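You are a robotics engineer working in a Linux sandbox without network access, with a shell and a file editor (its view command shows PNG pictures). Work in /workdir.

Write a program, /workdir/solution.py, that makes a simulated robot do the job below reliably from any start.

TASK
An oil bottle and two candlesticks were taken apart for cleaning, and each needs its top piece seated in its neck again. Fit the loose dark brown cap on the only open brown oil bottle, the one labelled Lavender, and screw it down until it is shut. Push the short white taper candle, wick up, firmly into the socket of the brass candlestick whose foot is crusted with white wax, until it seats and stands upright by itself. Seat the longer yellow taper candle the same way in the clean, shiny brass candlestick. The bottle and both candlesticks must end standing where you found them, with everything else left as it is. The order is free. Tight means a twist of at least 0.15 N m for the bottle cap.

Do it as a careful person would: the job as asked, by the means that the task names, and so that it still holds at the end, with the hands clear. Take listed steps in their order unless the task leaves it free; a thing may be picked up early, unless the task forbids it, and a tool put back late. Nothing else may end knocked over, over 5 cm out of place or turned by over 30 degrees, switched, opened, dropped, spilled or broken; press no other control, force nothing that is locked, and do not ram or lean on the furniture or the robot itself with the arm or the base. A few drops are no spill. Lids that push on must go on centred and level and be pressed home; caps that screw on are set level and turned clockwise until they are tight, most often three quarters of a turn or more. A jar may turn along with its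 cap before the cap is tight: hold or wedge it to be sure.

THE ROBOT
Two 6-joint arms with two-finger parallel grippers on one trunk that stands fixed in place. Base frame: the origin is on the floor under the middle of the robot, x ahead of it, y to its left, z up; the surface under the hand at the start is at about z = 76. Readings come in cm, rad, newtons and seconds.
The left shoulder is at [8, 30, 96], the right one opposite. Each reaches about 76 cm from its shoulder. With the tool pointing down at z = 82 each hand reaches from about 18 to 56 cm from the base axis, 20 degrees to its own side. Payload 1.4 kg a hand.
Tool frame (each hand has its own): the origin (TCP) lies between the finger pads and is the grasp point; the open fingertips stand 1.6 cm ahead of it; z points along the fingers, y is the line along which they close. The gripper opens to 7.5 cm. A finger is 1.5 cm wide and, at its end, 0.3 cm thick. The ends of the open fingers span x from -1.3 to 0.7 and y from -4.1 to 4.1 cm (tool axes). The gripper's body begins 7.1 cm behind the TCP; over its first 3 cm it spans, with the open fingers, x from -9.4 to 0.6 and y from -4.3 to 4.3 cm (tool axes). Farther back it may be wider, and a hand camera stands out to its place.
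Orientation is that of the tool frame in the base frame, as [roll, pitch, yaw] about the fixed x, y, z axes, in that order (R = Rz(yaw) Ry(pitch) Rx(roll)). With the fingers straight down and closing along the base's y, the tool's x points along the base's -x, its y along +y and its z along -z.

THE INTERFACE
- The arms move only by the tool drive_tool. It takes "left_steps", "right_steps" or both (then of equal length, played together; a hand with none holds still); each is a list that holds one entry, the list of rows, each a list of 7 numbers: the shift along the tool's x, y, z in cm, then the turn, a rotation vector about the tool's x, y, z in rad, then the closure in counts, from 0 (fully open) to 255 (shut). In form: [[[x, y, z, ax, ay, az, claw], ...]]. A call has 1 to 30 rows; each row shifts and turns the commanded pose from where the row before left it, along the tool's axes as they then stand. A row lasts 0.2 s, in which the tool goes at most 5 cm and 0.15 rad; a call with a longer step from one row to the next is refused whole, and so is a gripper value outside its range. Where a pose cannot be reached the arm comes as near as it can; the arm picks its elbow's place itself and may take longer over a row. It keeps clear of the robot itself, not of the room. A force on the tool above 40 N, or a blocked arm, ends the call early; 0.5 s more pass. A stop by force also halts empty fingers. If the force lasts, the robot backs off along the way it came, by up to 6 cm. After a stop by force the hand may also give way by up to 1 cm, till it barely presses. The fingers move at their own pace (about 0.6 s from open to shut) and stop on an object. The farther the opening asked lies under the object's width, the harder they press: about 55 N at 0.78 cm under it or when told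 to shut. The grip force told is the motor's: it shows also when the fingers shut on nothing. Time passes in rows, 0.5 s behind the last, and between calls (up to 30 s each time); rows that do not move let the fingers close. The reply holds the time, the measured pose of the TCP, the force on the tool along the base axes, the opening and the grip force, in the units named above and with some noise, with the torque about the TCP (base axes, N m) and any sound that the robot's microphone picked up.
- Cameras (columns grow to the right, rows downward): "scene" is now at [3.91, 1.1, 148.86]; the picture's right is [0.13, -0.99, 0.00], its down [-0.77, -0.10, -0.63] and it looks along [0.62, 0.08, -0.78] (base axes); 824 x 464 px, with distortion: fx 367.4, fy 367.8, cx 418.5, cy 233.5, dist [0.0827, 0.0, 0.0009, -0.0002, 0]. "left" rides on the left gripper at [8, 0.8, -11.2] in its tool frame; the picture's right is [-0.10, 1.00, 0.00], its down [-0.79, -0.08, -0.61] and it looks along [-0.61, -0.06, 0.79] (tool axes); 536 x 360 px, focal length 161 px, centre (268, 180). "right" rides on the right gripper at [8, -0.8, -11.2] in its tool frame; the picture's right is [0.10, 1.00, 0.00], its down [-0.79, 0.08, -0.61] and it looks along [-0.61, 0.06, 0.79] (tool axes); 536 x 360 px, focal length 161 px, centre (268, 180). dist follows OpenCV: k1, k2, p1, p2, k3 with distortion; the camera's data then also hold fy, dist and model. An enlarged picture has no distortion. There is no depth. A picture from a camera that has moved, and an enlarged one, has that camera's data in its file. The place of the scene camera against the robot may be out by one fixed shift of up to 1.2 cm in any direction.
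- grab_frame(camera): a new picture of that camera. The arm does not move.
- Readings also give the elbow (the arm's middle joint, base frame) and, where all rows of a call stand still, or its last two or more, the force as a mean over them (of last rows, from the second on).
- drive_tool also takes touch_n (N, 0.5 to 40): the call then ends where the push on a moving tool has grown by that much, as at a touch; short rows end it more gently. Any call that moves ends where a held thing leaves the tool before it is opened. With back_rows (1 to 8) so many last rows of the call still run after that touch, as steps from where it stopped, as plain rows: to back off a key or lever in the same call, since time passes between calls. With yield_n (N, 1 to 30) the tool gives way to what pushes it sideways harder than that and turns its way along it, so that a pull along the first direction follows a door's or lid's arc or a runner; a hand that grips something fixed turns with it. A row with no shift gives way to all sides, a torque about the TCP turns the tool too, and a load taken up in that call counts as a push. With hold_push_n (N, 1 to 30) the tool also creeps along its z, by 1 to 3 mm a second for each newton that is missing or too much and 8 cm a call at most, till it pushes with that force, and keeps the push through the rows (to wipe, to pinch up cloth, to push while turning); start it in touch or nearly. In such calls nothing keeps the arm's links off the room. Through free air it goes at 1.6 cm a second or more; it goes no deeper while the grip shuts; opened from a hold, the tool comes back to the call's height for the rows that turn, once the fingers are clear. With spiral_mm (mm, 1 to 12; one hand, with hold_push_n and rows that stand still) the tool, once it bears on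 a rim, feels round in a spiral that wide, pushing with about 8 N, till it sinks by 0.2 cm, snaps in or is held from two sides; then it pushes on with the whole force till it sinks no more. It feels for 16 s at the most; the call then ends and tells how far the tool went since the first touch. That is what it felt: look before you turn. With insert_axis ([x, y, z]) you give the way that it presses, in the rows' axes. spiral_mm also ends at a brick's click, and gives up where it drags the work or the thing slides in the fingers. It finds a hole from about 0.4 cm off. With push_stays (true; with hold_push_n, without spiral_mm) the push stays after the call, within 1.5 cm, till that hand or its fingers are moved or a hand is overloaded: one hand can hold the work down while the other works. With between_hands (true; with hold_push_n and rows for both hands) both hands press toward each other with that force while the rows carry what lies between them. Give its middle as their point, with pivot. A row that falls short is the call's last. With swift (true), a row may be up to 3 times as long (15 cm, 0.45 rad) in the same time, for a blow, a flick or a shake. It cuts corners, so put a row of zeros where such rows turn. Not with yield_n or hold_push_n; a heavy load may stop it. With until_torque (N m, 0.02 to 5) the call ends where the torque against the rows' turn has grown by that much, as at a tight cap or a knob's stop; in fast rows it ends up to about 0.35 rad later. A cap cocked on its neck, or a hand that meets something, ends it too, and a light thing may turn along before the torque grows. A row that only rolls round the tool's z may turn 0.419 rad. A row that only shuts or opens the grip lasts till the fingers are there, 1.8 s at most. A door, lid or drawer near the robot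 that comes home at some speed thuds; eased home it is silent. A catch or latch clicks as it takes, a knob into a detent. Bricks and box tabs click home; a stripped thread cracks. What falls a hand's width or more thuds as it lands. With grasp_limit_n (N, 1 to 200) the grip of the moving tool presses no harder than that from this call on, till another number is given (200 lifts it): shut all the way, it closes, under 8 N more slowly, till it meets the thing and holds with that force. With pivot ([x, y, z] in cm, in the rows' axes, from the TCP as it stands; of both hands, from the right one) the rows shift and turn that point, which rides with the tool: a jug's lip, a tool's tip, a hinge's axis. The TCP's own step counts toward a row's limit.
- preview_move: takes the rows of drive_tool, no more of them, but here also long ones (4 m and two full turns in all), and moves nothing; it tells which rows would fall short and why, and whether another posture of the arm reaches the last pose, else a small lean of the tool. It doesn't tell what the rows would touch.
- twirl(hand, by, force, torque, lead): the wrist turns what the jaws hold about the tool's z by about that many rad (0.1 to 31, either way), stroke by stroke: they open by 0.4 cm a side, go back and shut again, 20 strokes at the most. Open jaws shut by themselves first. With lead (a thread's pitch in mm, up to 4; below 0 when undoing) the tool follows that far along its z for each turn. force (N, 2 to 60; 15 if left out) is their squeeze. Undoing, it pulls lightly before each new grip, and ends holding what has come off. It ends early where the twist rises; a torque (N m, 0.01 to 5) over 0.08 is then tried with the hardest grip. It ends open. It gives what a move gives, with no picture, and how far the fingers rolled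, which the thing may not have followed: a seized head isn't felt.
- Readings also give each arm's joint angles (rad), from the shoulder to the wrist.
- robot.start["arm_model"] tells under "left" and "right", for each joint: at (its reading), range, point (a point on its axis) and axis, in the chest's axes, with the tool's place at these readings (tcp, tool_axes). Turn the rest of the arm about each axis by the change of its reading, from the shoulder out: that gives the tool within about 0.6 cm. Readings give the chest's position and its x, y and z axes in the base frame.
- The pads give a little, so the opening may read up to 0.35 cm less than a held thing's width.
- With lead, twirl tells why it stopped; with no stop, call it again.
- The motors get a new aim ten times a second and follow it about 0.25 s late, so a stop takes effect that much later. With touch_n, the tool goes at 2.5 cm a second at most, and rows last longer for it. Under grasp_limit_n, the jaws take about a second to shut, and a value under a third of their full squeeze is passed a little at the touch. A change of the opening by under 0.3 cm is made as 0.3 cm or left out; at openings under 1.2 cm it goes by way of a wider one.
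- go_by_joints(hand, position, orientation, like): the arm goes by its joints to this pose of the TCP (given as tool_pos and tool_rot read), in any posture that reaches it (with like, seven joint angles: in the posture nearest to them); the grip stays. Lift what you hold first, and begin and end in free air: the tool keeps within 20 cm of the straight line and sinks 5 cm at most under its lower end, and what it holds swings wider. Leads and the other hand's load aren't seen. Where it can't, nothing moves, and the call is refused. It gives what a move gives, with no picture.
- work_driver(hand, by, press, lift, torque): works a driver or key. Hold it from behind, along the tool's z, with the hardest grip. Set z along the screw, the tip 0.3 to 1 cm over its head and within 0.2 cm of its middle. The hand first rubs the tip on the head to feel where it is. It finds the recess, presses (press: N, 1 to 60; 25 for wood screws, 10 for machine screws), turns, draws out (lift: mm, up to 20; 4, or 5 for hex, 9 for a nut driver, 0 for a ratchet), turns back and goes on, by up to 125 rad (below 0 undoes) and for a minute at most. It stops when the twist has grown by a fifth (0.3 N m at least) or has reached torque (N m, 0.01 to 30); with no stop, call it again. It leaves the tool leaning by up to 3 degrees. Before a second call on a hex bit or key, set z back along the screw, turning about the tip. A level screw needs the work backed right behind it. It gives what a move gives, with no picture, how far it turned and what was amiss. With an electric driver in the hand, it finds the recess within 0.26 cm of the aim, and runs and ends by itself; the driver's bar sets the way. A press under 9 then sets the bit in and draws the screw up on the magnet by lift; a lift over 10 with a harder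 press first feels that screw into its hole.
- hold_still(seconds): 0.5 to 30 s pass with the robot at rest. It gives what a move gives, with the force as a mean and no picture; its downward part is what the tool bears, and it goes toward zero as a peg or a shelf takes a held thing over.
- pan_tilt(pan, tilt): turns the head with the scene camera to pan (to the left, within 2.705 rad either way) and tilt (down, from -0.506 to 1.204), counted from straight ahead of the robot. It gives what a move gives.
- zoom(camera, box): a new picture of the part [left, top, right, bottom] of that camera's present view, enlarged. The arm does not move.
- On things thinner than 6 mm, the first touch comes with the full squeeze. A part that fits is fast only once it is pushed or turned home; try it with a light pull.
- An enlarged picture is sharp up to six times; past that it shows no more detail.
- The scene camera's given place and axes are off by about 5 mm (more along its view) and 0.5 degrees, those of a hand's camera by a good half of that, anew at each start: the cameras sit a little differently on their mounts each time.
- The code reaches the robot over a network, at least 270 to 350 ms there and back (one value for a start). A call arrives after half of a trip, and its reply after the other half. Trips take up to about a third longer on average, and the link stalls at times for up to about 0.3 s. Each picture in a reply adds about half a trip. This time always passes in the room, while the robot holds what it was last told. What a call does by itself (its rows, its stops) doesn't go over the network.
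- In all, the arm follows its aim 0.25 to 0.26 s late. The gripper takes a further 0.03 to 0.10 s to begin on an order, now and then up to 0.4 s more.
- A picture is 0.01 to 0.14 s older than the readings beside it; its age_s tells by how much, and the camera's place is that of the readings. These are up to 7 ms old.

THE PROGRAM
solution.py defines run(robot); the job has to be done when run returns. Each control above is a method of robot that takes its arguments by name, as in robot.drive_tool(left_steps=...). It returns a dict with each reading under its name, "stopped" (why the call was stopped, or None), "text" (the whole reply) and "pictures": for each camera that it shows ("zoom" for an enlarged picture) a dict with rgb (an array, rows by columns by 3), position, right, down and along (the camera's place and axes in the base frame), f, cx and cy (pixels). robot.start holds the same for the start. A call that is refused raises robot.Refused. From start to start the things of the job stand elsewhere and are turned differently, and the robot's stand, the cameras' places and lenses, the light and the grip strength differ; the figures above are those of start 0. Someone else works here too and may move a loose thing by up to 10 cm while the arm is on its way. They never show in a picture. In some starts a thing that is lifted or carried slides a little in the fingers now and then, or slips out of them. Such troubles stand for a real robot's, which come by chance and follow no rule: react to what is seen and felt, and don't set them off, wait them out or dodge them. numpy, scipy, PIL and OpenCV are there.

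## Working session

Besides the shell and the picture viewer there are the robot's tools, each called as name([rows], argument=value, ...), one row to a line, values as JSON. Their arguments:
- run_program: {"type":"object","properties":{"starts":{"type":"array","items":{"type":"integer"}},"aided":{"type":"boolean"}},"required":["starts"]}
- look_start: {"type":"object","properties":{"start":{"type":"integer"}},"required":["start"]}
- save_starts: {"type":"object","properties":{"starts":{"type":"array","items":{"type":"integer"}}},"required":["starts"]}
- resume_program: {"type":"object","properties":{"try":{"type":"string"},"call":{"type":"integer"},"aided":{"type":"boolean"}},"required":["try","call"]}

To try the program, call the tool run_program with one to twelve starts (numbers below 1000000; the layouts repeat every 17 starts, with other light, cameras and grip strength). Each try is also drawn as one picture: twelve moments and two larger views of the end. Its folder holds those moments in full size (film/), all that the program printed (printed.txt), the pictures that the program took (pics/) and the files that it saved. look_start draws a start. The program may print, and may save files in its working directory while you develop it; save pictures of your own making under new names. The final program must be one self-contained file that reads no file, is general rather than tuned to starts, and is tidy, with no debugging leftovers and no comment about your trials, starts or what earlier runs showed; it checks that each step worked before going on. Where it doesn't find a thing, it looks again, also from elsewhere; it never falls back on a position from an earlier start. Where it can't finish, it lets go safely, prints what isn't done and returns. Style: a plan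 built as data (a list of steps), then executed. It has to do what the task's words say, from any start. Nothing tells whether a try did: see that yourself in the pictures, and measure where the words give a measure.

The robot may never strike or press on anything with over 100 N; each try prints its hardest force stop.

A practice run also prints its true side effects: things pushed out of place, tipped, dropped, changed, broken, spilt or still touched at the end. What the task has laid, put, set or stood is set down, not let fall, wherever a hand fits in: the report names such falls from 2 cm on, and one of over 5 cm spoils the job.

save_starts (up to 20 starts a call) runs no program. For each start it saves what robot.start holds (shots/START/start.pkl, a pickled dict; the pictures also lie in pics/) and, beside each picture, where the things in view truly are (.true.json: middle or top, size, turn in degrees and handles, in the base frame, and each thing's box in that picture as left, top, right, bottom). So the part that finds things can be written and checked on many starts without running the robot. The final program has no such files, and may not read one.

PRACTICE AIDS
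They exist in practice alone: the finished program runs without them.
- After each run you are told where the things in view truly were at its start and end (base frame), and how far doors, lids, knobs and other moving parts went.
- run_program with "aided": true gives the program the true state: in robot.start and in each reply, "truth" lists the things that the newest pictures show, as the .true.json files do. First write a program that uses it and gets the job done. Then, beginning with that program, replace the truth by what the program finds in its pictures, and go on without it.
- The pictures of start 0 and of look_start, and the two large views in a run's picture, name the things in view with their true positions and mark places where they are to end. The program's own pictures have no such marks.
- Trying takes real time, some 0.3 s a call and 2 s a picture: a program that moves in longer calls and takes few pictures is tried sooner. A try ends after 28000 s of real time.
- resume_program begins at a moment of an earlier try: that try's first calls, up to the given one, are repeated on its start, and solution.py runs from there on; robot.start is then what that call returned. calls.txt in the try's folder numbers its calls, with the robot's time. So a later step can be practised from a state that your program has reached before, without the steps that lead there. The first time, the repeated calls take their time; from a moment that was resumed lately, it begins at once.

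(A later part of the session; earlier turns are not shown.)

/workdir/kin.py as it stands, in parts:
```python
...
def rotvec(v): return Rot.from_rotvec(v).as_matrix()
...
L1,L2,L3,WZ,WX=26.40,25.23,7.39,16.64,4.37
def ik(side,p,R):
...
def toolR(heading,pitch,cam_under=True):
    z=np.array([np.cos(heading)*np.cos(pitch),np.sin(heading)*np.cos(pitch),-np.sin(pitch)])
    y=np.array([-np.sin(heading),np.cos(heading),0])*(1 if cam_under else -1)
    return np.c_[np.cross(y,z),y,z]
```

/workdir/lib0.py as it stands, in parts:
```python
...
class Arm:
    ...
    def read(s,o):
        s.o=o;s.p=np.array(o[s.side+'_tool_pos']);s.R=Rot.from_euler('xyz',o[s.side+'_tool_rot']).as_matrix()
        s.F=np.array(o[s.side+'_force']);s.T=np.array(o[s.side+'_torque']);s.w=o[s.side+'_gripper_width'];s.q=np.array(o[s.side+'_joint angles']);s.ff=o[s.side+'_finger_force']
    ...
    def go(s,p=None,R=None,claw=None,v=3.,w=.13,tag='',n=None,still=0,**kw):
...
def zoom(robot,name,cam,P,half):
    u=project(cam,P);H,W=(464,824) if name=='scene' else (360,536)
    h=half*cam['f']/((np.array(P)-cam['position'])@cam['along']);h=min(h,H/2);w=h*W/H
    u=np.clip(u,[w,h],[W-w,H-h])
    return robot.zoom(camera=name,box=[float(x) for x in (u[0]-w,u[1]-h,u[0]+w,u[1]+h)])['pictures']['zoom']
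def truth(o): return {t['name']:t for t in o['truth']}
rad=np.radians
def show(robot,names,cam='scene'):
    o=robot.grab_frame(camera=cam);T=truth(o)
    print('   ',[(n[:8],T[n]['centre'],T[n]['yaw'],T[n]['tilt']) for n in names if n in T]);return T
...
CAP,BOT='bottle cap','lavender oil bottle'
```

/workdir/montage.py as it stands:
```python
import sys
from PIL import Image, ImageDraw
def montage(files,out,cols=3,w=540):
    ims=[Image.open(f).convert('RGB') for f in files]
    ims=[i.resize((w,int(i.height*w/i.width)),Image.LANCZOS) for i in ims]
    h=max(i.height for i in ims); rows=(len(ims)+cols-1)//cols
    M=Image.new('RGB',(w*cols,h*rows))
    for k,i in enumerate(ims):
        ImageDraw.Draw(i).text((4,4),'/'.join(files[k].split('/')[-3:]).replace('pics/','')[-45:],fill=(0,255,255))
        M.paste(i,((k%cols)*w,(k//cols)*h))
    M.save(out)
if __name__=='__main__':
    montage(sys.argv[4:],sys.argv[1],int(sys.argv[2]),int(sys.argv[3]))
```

```bash
cd /workdir; head -16 runs/004_start0/printed.txt | cut -c1-150; python3 montage.py view/m.png 3 536 runs/004_start0/pics/*zoom*.png
```

```text
 l t2.2 p [38.98 18.13 87.76] err [-0.02  0.13 -0.24] rerr [-0.23  0.53 -0.12] F [5.4 0.1 0. ] T [-0.04  0.04 -0.06] w 5.4 0.2 
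   settle [ 0.02 -0.07 -0.4 ] [0.33 0.22 0.12]
   settle [ 0.05 -0.02  0.09] [0.34 0.13 0.12]
   settle [0.13 0.   0.06] [ 0.28 -0.11  0.12]
   settle [ 0.29 -0.05 -0.22] [ 0.24 -0.16  0.12]
   settle [-0.15  0.05 -0.04] [0.38 0.1  0.18]
   settle [ 0.13 -0.01 -0.03] [ 0.28 -0.11  0.12]
grip l t16.6 p [39.21 18.02 78.36] err [0.07 0.02 0.22] rerr [ 0.01 -0.35 -0.06] F [-0.8 -0.1  0.3] T [-0.01  0.01  0.  ] w 2.6 21.7 
    [('bottle c', [39.1, 18.0, 77.1], -90.0, 0), ('lavender', [42.3, 12.9, 80.0], 140.0, 0)]
lift l t18.9 p [38.72 18.1  87.42] err [-0.28  0.1  -0.58] rerr [ 0.17  0.65 -0.12] F [ 0.2  0.6 -3.3] T [ 0.03 -0.07 -0.03] w 2.6 21.3 
    [('bottle c', [38.6, 18.1, 86.1], -90.0, 1), ('lavender', [42.3, 12.9, 80.0], 140.0, 0)]
over l t20.3 p [42.25 13.   88.23] err [-0.05  0.1   0.23] rerr [-0.26 -0.58 -0.18] F [-6.1  1.9 -0.3] T [-0.02 -0.05 -0.01] w 2.6 20.9 
    [('bottle c', [42.1, 12.9, 87.0], -90.0, 1), ('lavender', [42.3, 12.9, 80.0], 140.0, 0)]
   settle [-0.06 -0.05 -0.48] [0.26 0.58 0.18]
   settle [ 0.06 -0.06 -0.02] [0.23 0.45 0.18]
   settle [ 0.16 -0.05  0.16] [0.21 0.25 0.23]
```

View /workdir/view/m.png

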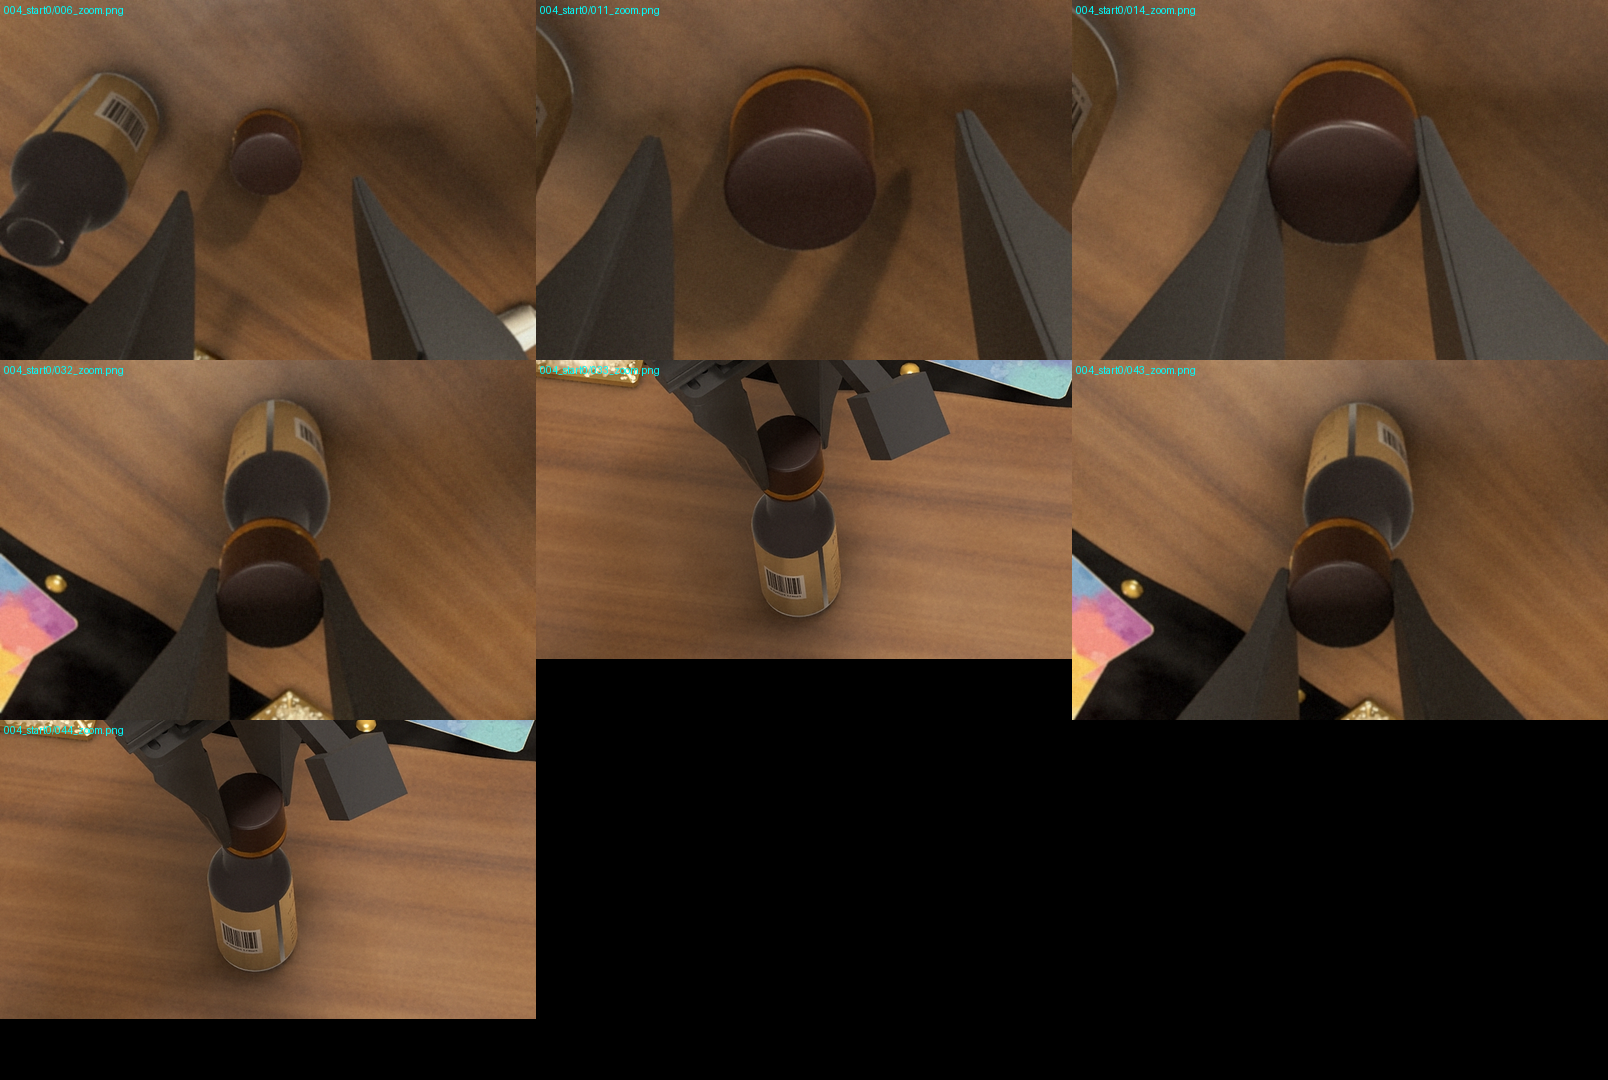

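```bash
cd /workdir; cat >> kin.py <<'EOF'
def fk2(side,q):
    s=1 if side=='left' else -1
    yaw=-s*q[0]; e=np.array([np.cos(yaw),np.sin(yaw),0]); n=np.array([-e[1],e[0],0]); Z=np.array([0,0,1.])
    ang=lambda a: np.cos(a)*e+np.sin(a)*Z
    up=np.pi/2-q[1]; pit=q[4]-np.pi/2+q[1]+q[3]; d=ang(-pit)
    W=np.array([6,30*s,96.])+2*e+L1*ang(up)+L2*ang(up-(q[3]-.240))+L3*d
    b=s*(q[5]-np.pi/2); z=np.cos(b)*d+np.sin(b)*n; x0=-np.cross(d,n); y0=np.cross(z,x0); r=-s*q[6]
    x=np.cos(r)*x0+np.sin(r)*y0
    return W+WZ*z+WX*x, np.c_[x,np.cross(z,x),z]
EOF
cat >> lib0.py <<'EOF'
def jgo(A,qs,ns,**kw):
    rows=[]
    for q,n in zip(qs,ns):
        p,R=fk2(A.side,q);rows+=A.rows(p,R,n=n);A.cp=p;A.cR=R
    o=A.r.drive_tool(**{A.side+'_steps':[rows]},**kw);A.read(o);return o
def qm(A): return ik(A.side,A.p,A.R)[0]
EOF
cat > e.py <<'EOF'
def run(robot):
    J=[0,1,3,4,5,6]
    for side,p,G in (('left',[45,10,90],toolR(rad(-20),rad(90))),('right',[60,-13,102],toolR(rad(20),rad(25)))):
        A=Arm(robot,side);A.go([40,A.p[1],100]);A.go(p,G);q0=ik(side,A.cp,A.cR)[0]
        s=np.sign(ik(side,A.cp-[0,0,1],A.cR)[0]-q0+1e-9);s[2]=0;print(side,s)
        for n in (1,3,6):
            for sg in (1,1,-1,-1):
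                jgo(A,[q0-sg*s*.03,q0-sg*s*.03,q0],[2,1,n]);a=1000*(qm(A)-q0)[J]*s[J];pa=A.p-A.cp
                print(n,sg,a.round(1),pa,A.F)
            jgo(A,[q0],[5]);print('   wait',(1000*(qm(A)-q0)[J]*s[J]).round(1))
        for k in range(2):
            am=[.035,-.03,.025,-.021,.017,-.014,.011,-.008,.005,-.003,0]
            jgo(A,[q0+s*a*(1-2*k) for a in am],[2]*11);print('dither',(1000*(qm(A)-q0)[J]*s[J]).round(1),A.p-A.cp,A.F)
        jgo(A,[q0-s*.03,q0-s*.03,q0],[2,1,3])
        for k in range(4): A.go(A.cp-[0,0,.5],v=.15,tag='down')
        A.go([40,30*(1 if side=='left' else -1),100],toolR(0,rad(70)))
EOF
cat kin.py lib0.py e.py > solution.py; python3 -c "
from kin import *
q=np.array([.3,.5,0,1.5,.7,1.2,.8])
for s in ('left','right'): print(ik(s,*fk2(s,q)))"
```

```text
(array([0.3, 0.5, 0. , 1.5, 0.7, 1.2, 0.8]), np.float64(41.72415439040901))
(array([0.3, 0.5, 0. , 1.5, 0.7, 1.2, 0.8]), np.float64(41.72415439040901))
```

run_program(starts=[1], aided=true)

```text
start 1: the program ran to its end; ended at 115 s after 50 calls; force stops 0; side effects: none; picture: runs/005_start1/film.png
truly, at the start (base frame, cm): lavender oil bottle middle [51.3, 6.5, 80.0], turned -6.0 degrees; white taper candle middle [50.7, 30.0, 77.0], turned -90.0 degrees; waxy candlestick socket top [66.0, 22.0, 89.6], turned -89.0 degrees; yellow taper candle middle [48.5, -21.0, 77.0], turned -90.0 degrees; brass candlestick socket top [66.0, -13.0, 89.6], turned -97.0 degrees; bottle cap middle [49.0, 13.0, 77.1], turned -90.0 degrees; waxy candlestick middle [66.0, 22.0, 83.9], turned -90.0 degrees; brass candlestick middle [66.0, -13.0, 83.9], turned -90.0 degrees; trust card middle [72.0, -37.6, 76.9], its own corners [[64.8, -32.9, 76.8], [65.0, -42.5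, 76.8], [79.2, -42.3, 76.9], [79.0, -32.6, 76.9]], 100% lying open; shelter card middle [71.4, 46.1, 76.2], its own corners [[64.0, 50.5, 76.1], [64.6, 40.8, 76.1], [78.8, 41.7, 76.1], [78.2, 51.4, 76.1]], 100% lying open; purple stone middle [72.5, 46.0, 77.0], turned 145.0 degrees; marbled listen card middle [72.5, -51.5, 76.1], its own corners [[64.9, -47.4, 76.0], [65.9, -57.1, 76.0], [80.1, -55.6, 76.0], [79.1, -45.9, 76.0]], 100% lying open; marbled begin card middle [71.4, 0.9, 76.1], its own corners [[65.5, 7.1, 76.0], [63.4, -2.4, 76.0], [77.3, -5.4, 76.0], [79.3, 4.1, 76.1]], 100% lying open
truly, at the end (base frame, cm): lavender oil bottle middle [51.3, 6.5, 80.0], turned -6.0 degrees; white taper candle middle [50.7, 30.0, 77.0], turned -90.0 degrees; waxy candlestick socket top [66.0, 22.0, 89.6], turned -89.0 degrees; yellow taper candle middle [48.5, -21.0, 77.0], turned -90.0 degrees; brass candlestick socket top [66.0, -13.0, 89.6], turned -97.0 degrees; bottle cap middle [49.0, 13.0, 77.1], turned -90.0 degrees; waxy candlestick middle [66.0, 22.0, 83.9], turned -90.0 degrees; brass candlestick middle [66.0, -13.0, 83.9], turned -90.0 degrees; trust card middle [72.0, -37.6, 76.9], its own corners [[64.8, -32.9, 76.8], [65.0, -42.5, 76.8], [79.2, -42.3, 76.9], [79.0, -32.6, 76.9]], 100% lying open; shelter card middle [71.4, 46.1, 76.2], its own corners [[64.0, 50.5, 76.1], [64.6, 40.8, 76.1], [78.8, 41.7, 76.1], [78.2, 51.4, 76.1]], 100% lying open; purple stone middle [72.5, 46.0, 77.0], turned 145.0 degrees
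F [ 6.  -2.2  0.4] T [-0.01  0.04 -0.03] w 7.5 0.1 
down l t54.6 p [44.97 10.14 87.83] err [-0.03  0.14 -0.17] rerr [-0.05  0.63 -0.2 ] F [ 1.6 -1.4 -1.2] T [-0.02  0.03 -0.04] w 7.5 0.1 
 l t57.1 p [ 40.13  29.77 100.  ] err [ 0.13 -0.23  0.  ] rerr [0.3  0.   0.32] F [ 6.3 -0.3  2.5] T [ 0.03 -0.07  0.04] w 7.5 0.0 
 r t58.8 p [ 39.91 -30.13  99.95] err [-0.09 -0.04 -0.05] rerr [ 0.    0.06 -0.  ] F [-5.3  0.4 -2.8] T [ 0.   -0.05  0.  ] w 7.5 0.0 
 r t61.7 p [ 60.07 -13.22 102.94] err [ 0.07 -0.22  0.94] rerr [ 0.47 -0.35 -0.29] F [-0.6 -0.7  2.5] T [-0.02  0.13 -0.08] w 7.5 0.0 
right [ 1.  1.  0.  1. -1.  1.  1.]
1 1 [ -3.7  -9.6 -18.3 -12.5  -6.2  -7.9] [ 0.13 -0.11  1.1 ] [ 0.9 -0.8  2.8]
1 1 [ -8.1 -10.9  -9.  -11.4  -6.4  -8.1] [ 0.05 -0.39  0.77] [2.7 0.3 2.7]
1 -1 [ 3.5 16.6  3.2 -9.6  1.3  1.6] [-0.16  0.14 -1.24] [-1.5 -1.  -3. ]
1 -1 [ 3.7 12.8 11.1 -5.6  0.3  2.6] [-0.28  0.14 -1.3 ] [ 4.6  3.3 -0.6]
   wait [ 3.  13.5 10.  -3.  -0.4  2.4]
3 1 [ -4.  -15.9   0.1  -2.5  -6.6  -6.9] [-0.09 -0.18  0.82] [ 4.  -0.3  3.3]
3 1 [ -4.2 -14.6  -8.3  -9.4  -5.8  -2.5] [-0.03 -0.17  0.98] [-0.5  0.1  2. ]
3 -1 [ 6.3  9.2 18.1  3.   7.   6.2] [-0.32  0.18 -1.25] [ 1.8  0.4 -2.4]
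3 -1 [ 2.1 11.3  9.8 -1.3  0.1  4.9] [-0.18  0.09 -1.08] [-2.  -0.6 -2.8]
   wait [ 1.8 10.9  9.9 -0.6 -0.1  4.8]
6 1 [ -5.2 -16.3  -5.1  -7.9  -4.5  -3.7] [-0.05 -0.26  0.96] [-0.8 -0.5  0.6]
6 1 [ -6.6 -12.7   0.3  -0.1 -11.5 -10.1] [-0.02 -0.24  0.68] [-2.  -0.8  0.5]
6 -1 [ 2.6 14.9  3.9 -0.7  0.   3. ] [-0.05  0.15 -1.  ] [-2.1 -0.3 -4.3]
6 -1 [ 2.2 11.4  2.7 -3.4 -1.1  1.6] [-0.08  0.13 -0.81] [ 4.   2.1 -0.5]
   wait [ 1.9 11.6  2.4 -3.5 -1.3  1.4]
dither [-2.1  0.6  0.7 -2.2 -5.4 -2.6] [-0.03 -0.05 -0.11] [ 0.9 -0.1  0. ]
dither [2.1 1.7 0.1 0.4 3.3 3.2] [-0.01  0.08 -0.09] [ 0.6  0.1 -0.8]
down r t107.1 p [ 60.02 -13.19 102.39] err [ 0.02 -0.19  0.89] rerr [-0.07 -0.67  0.35] F [ 0.1 -0.5  2.3] T [-0.02  0.09  0.02] w 7.5 0.0 
down r t108.8 p [ 59.96 -13.24 101.95] err [-0.04 -0.24  0.95] rerr [-0.07 -0.67  0.35] F [ 1.5 -0.3  1.8] T [-0.01  0.07  0.06] w 7.5 0.1 
down r t110.4 p [ 59.97 -13.21 101.48] err [-0.03 -0.21  0.98] rerr [-0.07 -0.67  0.35] F [ 0.2 -1.   1.6] T [-0.03  0.06  0.05] w 7.5 0.1 
down r t112.1 p [ 60.01 -13.15 100.91] err [ 0.01 -0.15  0.91] rerr [-0.09 -0.68  0.41] F [0.7 0.4 1. ] T [-0.04  0.1   0.04] w 7.5 0.1 
 r t114.8 p [ 40.11 -29.76  99.66] err [ 0.11  0.24 -0.34] rerr [ 0.19  0.29 -0.14] F [ 0.7  1.2 -1.5] T [ 0.02 -0.05 -0.06] w 7.5 0.1
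```

```bash
cd /workdir; cat runs/005_start1/printed.txt | cut -c1-130
```

```text
 l t1.6 p [39.92 30.1  99.87] err [-0.08 -0.02 -0.13] rerr [0. 0. 0.] F [-5.5  0.3 -3.6] T [-0.02  0.   -0.02] w 7.5 0.0 
 l t4.2 p [44.97 10.05 90.46] err [-0.03  0.05  0.46] rerr [-0.39 -0.47 -0.15] F [-12.2   6.5  -2.7] T [-0.07 -0.07 -0.02] w 7.5 0
left [ 1. -1.  0.  1. -1.  1.  1.]
1 1 [-8.4 -5.7  9.8  6.7 -2.6 -2.9] [ 0.07  0.34 -0.47] [10.5 -4.6  0.2]
1 1 [ -9.2 -15.1  -6.7  -2.2  -4.7  -7.7] [ 0.16  0.32 -0.48] [ 5.3 -1.   0.7]
1 -1 [ 8.6 18.1 19.5 12.9  5.   9. ] [-0.16 -0.29  0.29] [-6.9  2.2 -2. ]
1 -1 [ 4.  14.1  9.2  4.1  0.5  2.5] [-0.1  -0.15  0.38] [-2.8  0.1 -0.3]
   wait [ 4.5 14.1  9.6  4.2  2.6  4. ]
3 1 [ -6.1 -13.   -0.9   1.7  -5.7  -6.6] [ 0.07  0.19 -0.53] [10.2 -4.6  1.4]
3 1 [ -5.4 -13.9  -9.1  -6.7  -4.8  -7. ] [ 0.04  0.19 -0.36] [ 1.7  0.9 -1.1]
3 -1 [3.2 9.7 9.  3.9 4.1 1.7] [-0.08 -0.05  0.2 ] [-0.4 -0.2  1. ]
3 -1 [ 5.4  7.   1.5 -2.9  3.9  3.9] [-0.14 -0.14  0.27] [-11.9   7.5  -2.4]
   wait [ 2.5  7.7 -0.8 -3.   4.3  2. ]
6 1 [ -3.1 -13.9  -5.   -9.5  -6.6  -6.6] [-0.16  0.14 -0.43] [-1.4  1.3 -2.7]
6 1 [ -3.6 -16.   -9.2  -9.7  -6.4  -7.1] [-0.08  0.13 -0.43] [10.6 -4.7  2. ]
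6 -1 [ 4.  14.6 11.5  2.3  4.3  9.4] [-0.16 -0.08  0.36] [-12.4   5.2  -2. ]
6 -1 [ 2.9 12.1  7.9  2.3  4.4  8.4] [-0.08 -0.06  0.33] [ 3.5 -2.8  1.3]
   wait [ 3.6  9.2  3.7 -1.2  6.2  9.1]
dither [0.6 3.2 5.3 0.  1.4 0.1] [-0.09  0.04  0.02] [-3.9  1.5 -1.7]
dither [ 0.3  0.9  1.2 -1.5 -1.8 -1.2] [-0.07 -0.01  0.02] [-1.7  1.3 -1.2]
down l t49.7 p [44.99 10.15 89.13] err [-0.01  0.15 -0.37] rerr [-0.03  0.86 -0.2 ] F [ 6.9 -2.   0.6] T [-0.02  0.04 -0.03] w 7.5
down l t51.3 p [44.96 10.16 88.58] err [-0.04  0.16 -0.42] rerr [-0.03  0.86 -0.2 ] F [ 9.8 -4.3  1.5] T [ 0.01  0.05 -0.05] w 7.5
down l t53.0 p [44.93 10.18 88.18] err [-0.07  0.18 -0.32] rerr [-0.03  0.86 -0.2 ] F [ 6.  -2.2  0.4] T [-0.01  0.04 -0.03] w 7.5
down l t54.6 p [44.97 10.14 87.83] err [-0.03  0.14 -0.17] rerr [-0.05  0.63 -0.2 ] F [ 1.6 -1.4 -1.2] T [-0.02  0.03 -0.04] w 7.5
 l t57.1 p [ 40.13  29.77 100.  ] err [ 0.13 -0.23  0.  ] rerr [0.3  0.   0.32] F [ 6.3 -0.3  2.5] T [ 0.03 -0.07  0.04] w 7.5 0.0
 r t58.8 p [ 39.91 -30.13  99.95] err [-0.09 -0.04 -0.05] rerr [ 0.    0.06 -0.  ] F [-5.3  0.4 -2.8] T [ 0.   -0.05  0.  ] w 7.5 
 r t61.7 p [ 60.07 -13.22 102.94] err [ 0.07 -0.22  0.94] rerr [ 0.47 -0.35 -0.29] F [-0.6 -0.7  2.5] T [-0.02  0.13 -0.08] w 7.5 
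right [ 1.  1.  0.  1. -1.  1.  1.]
1 1 [ -3.7  -9.6 -18.3 -12.5  -6.2  -7.9] [ 0.13 -0.11  1.1 ] [ 0.9 -0.8  2.8]
1 1 [ -8.1 -10.9  -9.  -11.4  -6.4  -8.1] [ 0.05 -0.39  0.77] [2.7 0.3 2.7]
1 -1 [ 3.5 16.6  3.2 -9.6  1.3  1.6] [-0.16  0.14 -1.24] [-1.5 -1.  -3. ]
1 -1 [ 3.7 12.8 11.1 -5.6  0.3  2.6] [-0.28  0.14 -1.3 ] [ 4.6  3.3 -0.6]
   wait [ 3.  13.5 10.  -3.  -0.4  2.4]
3 1 [ -4.  -15.9   0.1  -2.5  -6.6  -6.9] [-0.09 -0.18  0.82] [ 4.  -0.3  3.3]
3 1 [ -4.2 -14.6  -8.3  -9.4  -5.8  -2.5] [-0.03 -0.17  0.98] [-0.5  0.1  2. ]
3 -1 [ 6.3  9.2 18.1  3.   7.   6.2] [-0.32  0.18 -1.25] [ 1.8  0.4 -2.4]
3 -1 [ 2.1 11.3  9.8 -1.3  0.1  4.9] [-0.18  0.09 -1.08] [-2.  -0.6 -2.8]
   wait [ 1.8 10.9  9.9 -0.6 -0.1  4.8]
6 1 [ -5.2 -16.3  -5.1  -7.9  -4.5  -3.7] [-0.05 -0.26  0.96] [-0.8 -0.5  0.6]
6 1 [ -6.6 -12.7   0.3  -0.1 -11.5 -10.1] [-0.02 -0.24  0.68] [-2.  -0.8  0.5]
6 -1 [ 2.6 14.9  3.9 -0.7  0.   3. ] [-0.05  0.15 -1.  ] [-2.1 -0.3 -4.3]
6 -1 [ 2.2 11.4  2.7 -3.4 -1.1  1.6] [-0.08  0.13 -0.81] [ 4.   2.1 -0.5]
   wait [ 1.9 11.6  2.4 -3.5 -1.3  1.4]
dither [-2.1  0.6  0.7 -2.2 -5.4 -2.6] [-0.03 -0.05 -0.11] [ 0.9 -0.1  0. ]
dither [2.1 1.7 0.1 0.4 3.3 3.2] [-0.01  0.08 -0.09] [ 0.6  0.1 -0.8]
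down r t107.1 p [ 60.02 -13.19 102.39] err [ 0.02 -0.19  0.89] rerr [-0.07 -0.67  0.35] F [ 0.1 -0.5  2.3] T [-0.02  0.09  0.02] w
down r t108.8 p [ 59.96 -13.24 101.95] err [-0.04 -0.24  0.95] rerr [-0.07 -0.67  0.35] F [ 1.5 -0.3  1.8] T [-0.01  0.07  0.06] w
down r t110.4 p [ 59.97 -13.21 101.48] err [-0.03 -0.21  0.98] rerr [-0.07 -0.67  0.35] F [ 0.2 -1.   1.6] T [-0.03  0.06  0.05] w
down r t112.1 p [ 60.01 -13.15 100.91] err [ 0.01 -0.15  0.91] rerr [-0.09 -0.68  0.41] F [0.7 0.4 1. ] T [-0.04  0.1   0.04] w 7.
 r t114.8 p [ 40.11 -29.76  99.66] err [ 0.11  0.24 -0.34] rerr [ 0.19  0.29 -0.14] F [ 0.7  1.2 -1.5] T [ 0.02 -0.05 -0.06] w 7.5
```

```bash
cd /workdir
cat >> lib0.py <<'EOF'
DB=np.array([5,13,0,7,5,5,6])*1e-3
def aim(A,p,R=None,way=(0,0,-1),n=2,tol=.05):
    R=A.cR if R is None else R;p=np.array(p,float)
    q0=ik(A.side,p,R)[0];s=np.sign(ik(A.side,p+np.array(way)*.5,R)[0]-q0+1e-9);s[2]=0
    qc=q0+s*DB
    for k in range(n):
        o=jgo(A,[qc-s*.035,qc-s*.035,qc],[2,1,5]);e=p-A.p
        if np.linalg.norm(e)<tol:break
        qc=qc+.7*(q0-qm(A))
    print('   aim',k,e);return o
def dither(A,p=None,R=None):
    q0=ik(A.side,A.cp if p is None else np.array(p,float),A.cR if R is None else R)[0]
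    s=np.sign(ik(A.side,A.cp-[0,0,1],A.cR)[0]-ik(A.side,A.cp,A.cR)[0]+1e-9)*DB/.013
    am=[-.028,.023,-.019,.015,-.012,.009,-.006,.003,0]
    return jgo(A,[q0+s*a for a in am],[2]*9)
def turn(A,ang,step=.15,**kw):
    n=int(np.ceil(abs(ang)/step));o=A.r.drive_tool(**{A.side+'_steps':[[[0,0,0,0,0,ang/n,A.claw]]*n]},**kw);A.read(o);A.cR=A.cR@rotvec([0,0,ang]);return o
def brief(A,tag):
    T=truth(A.o);print(tag,A.p,'j6 %.2f'%A.q[6],'F',A.F,'Tz %.2f'%A.T[2],A.w,[(T[n]['centre'],T[n]['yaw'],T[n]['tilt']) for n in (CAP,BOT) if n in T],A.o['stopped'] or '',[l for l in A.o['text'].split('\n') if not l.startswith(('left','right','chest','head','time'))] or '')
EOF
cat > e.py <<'EOF'
def run(robot):
    L=Arm(robot,'left');R=Arm(robot,'right');T=truth(robot.start);sc=robot.start['pictures']['scene']
    c=np.array(T[CAP]['centre']);b=np.array(T[BOT]['centre'])
    G=toolR(rad(50),rad(90))
    L.go([*c[:2],88],G,claw=70)
    aim(L,[*c[:2],78.4])
    o=L.go(claw=255,grasp_limit_n=25,tag='grip')
    o=L.go([*c[:2],88]);o=L.go([*b[:2],88])
    p=np.array([*b[:2],87.])
    for k in range(3):
        o=aim(L,p,G);T=show(robot,[CAP,BOT],'left')
        e=np.array(T[BOT]['centre'])-T[CAP]['centre'];e[2]+=5.7
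        if abs(e[:2]).max()<.05:break
        p=L.p+e
    for k in range(6):
        o=L.go(L.cp+[0,0,-.6],v=.15);brief(L,'down')
    zoom(robot,'scene',sc,L.p+[0,0,-3],6)
    for k in range(7):
        turn(L,.35);brief(L,'turn')
    zoom(robot,'scene',sc,L.p+[0,0,-3],6)
    print(' '*2000)
EOF
cat kin.py lib0.py e.py > solution.py
```

```text
(no output)
```

run_program(starts=[0], aided=true)

```text
start 0: the program ran to its end; ended at 47 s after 27 calls; force stops 0; side effects: lavender oil/cap is still touched; picture: runs/006_start0/film.png
truly, at the start (base frame, cm): lavender oil bottle middle [42.3, 12.9, 80.0], turned 140.0 degrees; white taper candle middle [40.7, 35.0, 77.0], turned -90.0 degrees; waxy candlestick socket top [56.0, 27.0, 89.6], turned -89.0 degrees; yellow taper candle middle [38.5, -16.0, 77.0], turned -90.0 degrees; brass candlestick socket top [56.0, -8.0, 89.6], turned -97.0 degrees; bottle cap middle [39.0, 18.0, 77.1], turned -90.0 degrees; waxy candlestick middle [56.0, 27.0, 83.9], turned -90.0 degrees; trust card middle [62.0, -32.6, 76.9], its own corners [[54.8, -27.9, 76.8], [55.0, -37.5, 76.8], [69.2, -37.3, 76.9], [69.0, -27.6, 76.9]], 100% lying open; moss card middle [62.0, -32.5, 76.8], its own corners [[54.8, -27.8, 76.8], [55.0, -37.5, 76.8], [69.2, -37.2, 76.8], [69.0, -27.5, 76.8]], 100% lying open; frost card middle [62.0, -32.5, 76.3], its own corners [[54.8, -27.7, 76.2], [55.0, -37.4, 76.2], [69.2, -37.2, 76.2], [69.0, -27.5, 76.2]], 100% lying open; brass candlestick middle [56.0, -8.0, 83.9], turned -90.0 degrees; marbled listen card middle [62.5, -46.5, 76.1], its own corners [[54.9, -42.4, 76.0], [55.9, -52.1, 76.0], [70.1, -50.6, 76.0], [69.1, -40.9, 76.0]], 100% lying open; shelter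 card middle [61.4, 51.1, 76.2], its own corners [[54.0, 55.5, 76.1], [54.6, 45.8, 76.1], [68.8, 46.7, 76.1], [68.2, 56.4, 76.1]], 100% lying open; purple stone middle [62.5, 51.0, 77.0], turned 145.0 degrees; marbled begin card middle [61.4, 5.9, 76.1], its own corners [[55.5, 12.1, 76.0], [53.4, 2.6, 76.0], [67.3, -0.4, 76.0], [69.3, 9.1, 76.1]], 100% lying open; marbled breathe card middle [64.4, 7.3, 76.0], its own corners [[56.7, 11.1, 76.0], [58.1, 1.5, 76.0], [72.1, 3.5, 76.0], [70.7, 13.1, 76.0]], 100% lying open
truly, at the end (base frame, cm): lavender oil bottle middle [42.4, 12.8, 80.0], turned 132.0 degrees; white taper candle middle [40.7, 35.0, 77.0], turned -90.0 degrees; yellow taper candle middle [38.5, -16.0, 77.0], turned -90.0 degrees; brass candlestick socket top [56.0, -8.0, 89.6], turned -97.0 degrees; bottle cap middle [42.4, 12.7, 83.9], turned 134.0 degrees; waxy candlestick middle [56.0, 27.0, 83.9], turned -90.0 degrees; marbled begin card middle [61.4, 5.9, 76.1], its own corners [[55.5, 12.1, 76.0], [53.4, 2.6, 76.0], [67.3, -0.4, 76.0], [69.3, 9.1, 76.1]], 100% lying open; marbled breathe card middle [64.4, 7.3, 76.0], its own corners [[56.7, 11.1, 76.0], [58.1, 1.5, 76.0], [72.1, 3.5, 76.0], [70.7, 13.1, 76.0]], 100% lying open; trust card middle [62.0, -32.6, 76.9], its own corners [[54.8, -27.9, 76.8], [55.0, -37.5, 76.8], [69.2, -37.3, 76.9], [69.0, -27.6, 76.9]], 100% lying open; moss card middle [62.0, -32.5, 76.8], its own corners [[54.8, -27.8, 76.8], [55.0, -37.5, 76.8], [69.2, -37.2, 76.8], [69.0, -27.5, 76.8]], 100% lying open; ember card middle [61.9, -32.5, 76.5], its own corners [[54.8, -27.7, 76.4], [54.9, -37.4, 76.4], [69.1, -37.2, 76.5], [69.0, -27.5, 76.4]], 100% lying open; brass candlestick middle [56.0, -8.0, 83.9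], turned -90.0 degrees; marbled listen card middle [62.5, -46.5, 76.1], its own corners [[54.9, -42.4, 76.0], [55.9, -52.1, 76.0], [70.1, -50.6, 76.0], [69.1, -40.9, 76.0]], 100% lying open; hive card middle [74.6, 18.1, 76.8], its own corners [[66.4, 20.7, 77.1], [69.2, 11.5, 76.3], [82.8, 15.6, 76.4], [80.0, 24.8, 77.1]], 100% lying open; summit card middle [75.9, 17.3, 76.6], its own corners [[69.9, 23.5, 77.2], [72.3, 9.5, 76.1], [81.9, 11.2, 76.1], [79.4, 25.2, 77.1]], 100% lying open; morning card middle [77.0, 15.1, 76.1], its own corners [[69.1, 18.6, 76.0], [70.9, 9.0, 76.1], [84.8, 11.6, 76.0], [83.1, 21.1, 76.0]], 100% lying open
truly, parts that move: lighter trigger slides from 0 (shut) to 9 (open) mm: -0 at the start, -0 to -0 on the way, -0 at the end
F [-6.2  3.6 12.2] Tz 0.12 2.59 [([42.2, 13.1, 85.1], -166.0, 1), ([42.4, 12.8, 80.0], 136.0, 1)]  
turn [42.19 12.8  85.03] j6 -0.37 F [ 1.8 -0.4  8.1] Tz 0.06 2.59 [([42.3, 12.8, 83.9], 174.0, 1), ([42.4, 12.9, 80.0], 135.0, 1)]  
turn [42.2  12.83 85.  ] j6 -0.69 F [-0.5  0.8  8.9] Tz 0.02 2.59 [([42.4, 12.8, 83.9], 154.0, 1), ([42.4, 12.8, 80.0], 134.0, 1)]  
turn [42.24 12.8  84.97] j6 -1.02 F [ 3.3 -2.9 10.7] Tz 0.05 2.59 [([42.4, 12.7, 83.9], 134.0, 1), ([42.4, 12.8, 80.0], 132.0, 1)]
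```

```bash
cd /workdir; cat runs/006_start0/printed.txt | cut -c1-250 | tail -24; tail -12 runs/006_start0/calls.txt | tr '\n' ';'
```

```text
   aim 1 [0.09 0.06 0.07]
    [('bottle c', [42.2, 13.0, 85.7], -87.0, 1), ('lavender', [42.3, 12.9, 80.0], 140.0, 0)]
   aim 1 [ 0.02 -0.02 -0.02]
    [('bottle c', [42.3, 12.9, 85.8], -87.0, 1), ('lavender', [42.3, 12.9, 80.0], 140.0, 0)]
 l t26.2 p [42.3  12.71 86.31] err [0.17 0.01 0.57] rerr [-0.8  -0.69 -0.26] F [1.  0.5 2.8] T [ 0.01  0.   -0.02] w 2.59 21.0 
down [42.3  12.71 86.31] j6 1.21 F [1.  0.5 2.8] Tz -0.02 2.59 [([42.3, 12.8, 85.1], -87.0, 1), ([42.3, 12.9, 80.0], 140.0, 0)]  
 l t27.9 p [42.32 12.72 86.27] err [0.19 0.02 1.13] rerr [-0.8  -0.69 -0.26] F [ 3.5 -0.4  6.1] T [0.12 0.06 0.01] w 2.59 20.9 
down [42.32 12.72 86.27] j6 1.21 F [ 3.5 -0.4  6.1] Tz 0.01 2.59 [([42.3, 12.8, 85.1], -87.0, 1), ([42.3, 12.9, 80.0], 140.0, 0)]  
 l t29.6 p [42.33 12.71 86.25] err [0.2  0.01 1.71] rerr [-0.88 -0.78 -0.26] F [ 4.3 -0.7  7.9] T [ 0.16  0.01 -0.02] w 2.59 20.5 
down [42.33 12.71 86.25] j6 1.21 F [ 4.3 -0.7  7.9] Tz -0.02 2.59 [([42.3, 12.8, 85.1], -87.0, 1), ([42.3, 12.9, 80.0], 140.0, 0)]  
 l t31.4 p [42.32 12.69 86.22] err [ 0.19 -0.01  2.28] rerr [-1.04 -1.16 -0.26] F [1.3 0.9 8.9] T [0.22 0.03 0.01] w 2.59 21.0 
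down [42.32 12.69 86.22] j6 1.21 F [1.3 0.9 8.9] Tz 0.01 2.59 [([42.3, 12.8, 85.1], -87.0, 1), ([42.3, 12.9, 80.0], 140.0, 0)]  
 l t33.2 p [42.32 12.67 86.18] err [ 0.19 -0.03  2.84] rerr [-1.07 -1.37 -0.26] F [ 0.5  0.8 11.9] T [0.21 0.01 0.03] w 2.59 20.5 
down [42.32 12.67 86.18] j6 1.21 F [ 0.5  0.8 11.9] Tz 0.03 2.59 [([42.3, 12.8, 85.1], -87.0, 1), ([42.3, 12.9, 80.0], 140.0, 0)]  
 l t35.0 p [42.32 12.65 86.15] err [ 0.19 -0.05  3.41] rerr [-1.34 -1.51 -0.26] F [ 0.7 -0.2 14.8] T [0.29 0.03 0.01] w 2.59 20.9 
down [42.32 12.65 86.15] j6 1.21 F [ 0.7 -0.2 14.8] Tz 0.01 2.59 [([42.3, 12.7, 85.1], -87.0, 2), ([42.3, 12.8, 80.0], 140.0, 0)]  
turn [42.08 12.65 86.14] j6 0.90 F [-4.5  3.1 12.7] Tz 0.14 2.59 [([42.1, 12.7, 85.1], -106.0, 1), ([42.4, 12.8, 80.0], 140.0, 0)]  
turn [41.86 12.8  86.16] j6 0.57 F [-5.5  3.6 13.4] Tz 0.04 2.59 [([41.9, 12.9, 85.1], -126.0, 1), ([42.4, 12.9, 80.0], 139.0, 0)]  
turn [41.84 12.94 86.17] j6 0.26 F [-3.1  2.3 11.8] Tz 0.09 2.59 [([41.9, 13.0, 85.1], -146.0, 0), ([42.4, 12.8, 80.0], 137.0, 1)]  
turn [42.08 12.97 86.16] j6 -0.06 F [-6.2  3.6 12.2] Tz 0.12 2.59 [([42.2, 13.1, 85.1], -166.0, 1), ([42.4, 12.8, 80.0], 136.0, 1)]  
turn [42.19 12.8  85.03] j6 -0.37 F [ 1.8 -0.4  8.1] Tz 0.06 2.59 [([42.3, 12.8, 83.9], 174.0, 1), ([42.4, 12.9, 80.0], 135.0, 1)]  
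turn [42.2  12.83 85.  ] j6 -0.69 F [-0.5  0.8  8.9] Tz 0.02 2.59 [([42.4, 12.8, 83.9], 154.0, 1), ([42.4, 12.8, 80.0], 134.0, 1)]  
turn [42.24 12.8  84.97] j6 -1.02 F [ 3.3 -2.9 10.7] Tz 0.05 2.59 [([42.4, 12.7, 83.9], 134.0, 1), ([42.4, 12.8, 80.0], 132.0, 1)]  
                                                                                                                                                                                                                                                          
16 31.4 s drive_tool;17 33.2 s drive_tool;18 35.0 s drive_tool;19 35.4 s zoom;20 37.0 s drive_tool;21 38.6 s drive_tool;22 40.0 s drive_tool;23 41.6 s drive_tool;24 43.4 s drive_tool;25 45.0 s drive_tool;26 46.4 s drive_tool;27 46.8 s zoom;
```

```bash
cd /workdir
cat > e.py <<'EOF'
def run(robot):
    L=Arm(robot,'left');L.claw=255
    L.log=lambda *a:None
    robot.grab_frame(camera='left')
    for k in range(5):
        L.go(L.cp+[0,0,1.2 if k==0 else 2.2],claw=255);L.go(claw=130,still=2);brief(L,'open')
        turn(L,-2.2,.3);L.go(claw=255,grasp_limit_n=40);brief(L,'shut');L.go(L.cp-[0,0,2.2])
        for j in range(4):
            turn(L,.55);brief(L,'turn')
    print(' '*2000)
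EOF
cat kin.py lib0.py e.py > solution.py
```

```text
(no output)
```

resume_program(try="006_start0", call=26, aided=true)

```text
start 0: the program ran to its end; ended at 124 s after 46 calls; force stops 0; side effects: lavender oil tipped; lavender oil was pushed out of place; picture: runs/007_start0/film.png
truly, at the start (base frame, cm): lavender oil bottle middle [42.3, 12.9, 80.0], turned 140.0 degrees; white taper candle middle [40.7, 35.0, 77.0], turned -90.0 degrees; waxy candlestick socket top [56.0, 27.0, 89.6], turned -89.0 degrees; yellow taper candle middle [38.5, -16.0, 77.0], turned -90.0 degrees; brass candlestick socket top [56.0, -8.0, 89.6], turned -97.0 degrees; bottle cap middle [39.0, 18.0, 77.1], turned -90.0 degrees; waxy candlestick middle [56.0, 27.0, 83.9], turned -90.0 degrees; trust card middle [62.0, -32.6, 76.9], its own corners [[54.8, -27.9, 76.8], [55.0, -37.5, 76.8], [69.2, -37.3, 76.9], [69.0, -27.6, 76.9]], 100% lying open; moss card middle [62.0, -32.5, 76.8], its own corners [[54.8, -27.8, 76.8], [55.0, -37.5, 76.8], [69.2, -37.2, 76.8], [69.0, -27.5, 76.8]], 100% lying open; frost card middle [62.0, -32.5, 76.3], its own corners [[54.8, -27.7, 76.2], [55.0, -37.4, 76.2], [69.2, -37.2, 76.2], [69.0, -27.5, 76.2]], 100% lying open; brass candlestick middle [56.0, -8.0, 83.9], turned -90.0 degrees; marbled listen card middle [62.5, -46.5, 76.1], its own corners [[54.9, -42.4, 76.0], [55.9, -52.1, 76.0], [70.1, -50.6, 76.0], [69.1, -40.9, 76.0]], 100% lying open; shelter card middle [61.4, 51.1, 76.2], its own corners [[54.0, 55.5, 76.1], [54.6, 45.8, 76.1], [68.8, 46.7, 76.1], [68.2, 56.4, 76.1]], 100% lying open; purple stone middle [62.5, 51.0, 77.0], turned 145.0 degrees; marbled begin card middle [61.4, 5.9, 76.1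], its own corners [[55.5, 12.1, 76.0], [53.4, 2.6, 76.0], [67.3, -0.4, 76.0], [69.3, 9.1, 76.1]], 100% lying open; marbled breathe card middle [64.4, 7.3, 76.0], its own corners [[56.7, 11.1, 76.0], [58.1, 1.5, 76.0], [72.1, 3.5, 76.0], [70.7, 13.1, 76.0]], 100% lying open
truly, at the end (base frame, cm): lavender oil bottle middle [37.1, 10.5, 77.7], turned 112.0 degrees; yellow taper candle middle [38.5, -16.0, 77.0], turned -90.0 degrees; brass candlestick socket top [56.0, -8.0, 89.6], turned -97.0 degrees; bottle cap middle [33.5, 9.0, 77.7], turned 112.0 degrees; waxy candlestick middle [56.0, 27.0, 83.9], turned -90.0 degrees; marbled begin card middle [61.4, 5.9, 76.1], its own corners [[55.5, 12.1, 76.0], [53.4, 2.6, 76.0], [67.3, -0.4, 76.0], [69.3, 9.1, 76.1]], 100% lying open; marbled breathe card middle [64.4, 7.3, 76.0], its own corners [[56.7, 11.1, 76.0], [58.1, 1.5, 76.0], [72.1, 3.5, 76.0], [70.7, 13.1, 76.0]], 100% lying open; brass candlestick middle [56.0, -8.0, 83.9], turned -90.0 degrees; trust card middle [62.0, -32.6, 76.9], its own corners [[54.8, -27.9, 76.8], [55.0, -37.5, 76.8], [69.2, -37.3, 76.9], [69.0, -27.6, 76.9]], 100% lying open; moss card middle [62.0, -32.5, 76.8], its own corners [[54.8, -27.8, 76.8], [55.0, -37.5, 76.8], [69.2, -37.2, 76.8], [69.0, -27.5, 76.8]], 100% lying open; marbled listen card middle [62.5, -46.5, 76.1], its own corners [[54.9, -42.4, 76.0], [55.9, -52.1, 76.0], [70.1, -50.6, 76.0], [69.1, -40.9, 76.0]], 100% lying open; hive card middle [74.6, 18.1, 76.8], its own corners [[66.4, 20.7, 77.1], [69.2, 11.5, 76.3], [82.8, 15.6, 76.4], [80.0, 24.8, 77.1]], 100% lying open; summit card middle [75.9, 17.3, 76.6], its own corners [[69.9, 23.5, 77.2], [72.3, 9.5, 76.1], [81.9, 11.2, 76.1], [79.4, 25.2, 77.1]],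 100% lying open; morning card middle [77.0, 15.1, 76.1], its own corners [[69.1, 18.6, 76.0], [70.9, 9.0, 76.1], [84.8, 11.6, 76.0], [83.1, 21.1, 76.0]], 100% lying open; lighter trigger middle [75.4, -28.4, 76.9], slid to -0.0 (shut 0.0, open 0.9); green stone middle [77.7, 24.6, 76.4], turned -52.0 degrees
truly, parts that move: lighter trigger slides from 0 (shut) to 9 (open) mm: -0 at the start, -0 to -0 on the way, -0 at the end
 F [-5.2  2.5  0.9] Tz 0.06 0.0 [([33.5, 9.0, 77.7], 112.0, 90), ([37.1, 10.5, 77.7], 112.0, 90)]  
turn [42.21 12.89 81.94] j6 -0.02 F [-4.5  2.5  0.9] Tz 0.07 0.0 [([33.5, 9.0, 77.7], 112.0, 90), ([37.1, 10.5, 77.7], 112.0, 90)]  
turn [42.07 12.92 81.36] j6 -0.51 F [ 7.6 -4.1 -0.8] Tz 0.07 0.0 [([33.5, 9.0, 77.7], 112.0, 90), ([37.1, 10.5, 77.7], 112.0, 90)]  
turn [42.   12.91 81.23] j6 -1.02 F [ 5.8 -3.  -1.3] Tz 0.09 0.0 [([33.5, 9.0, 77.7], 112.0, 90), ([37.1, 10.5, 77.7], 112.0, 90)]
```

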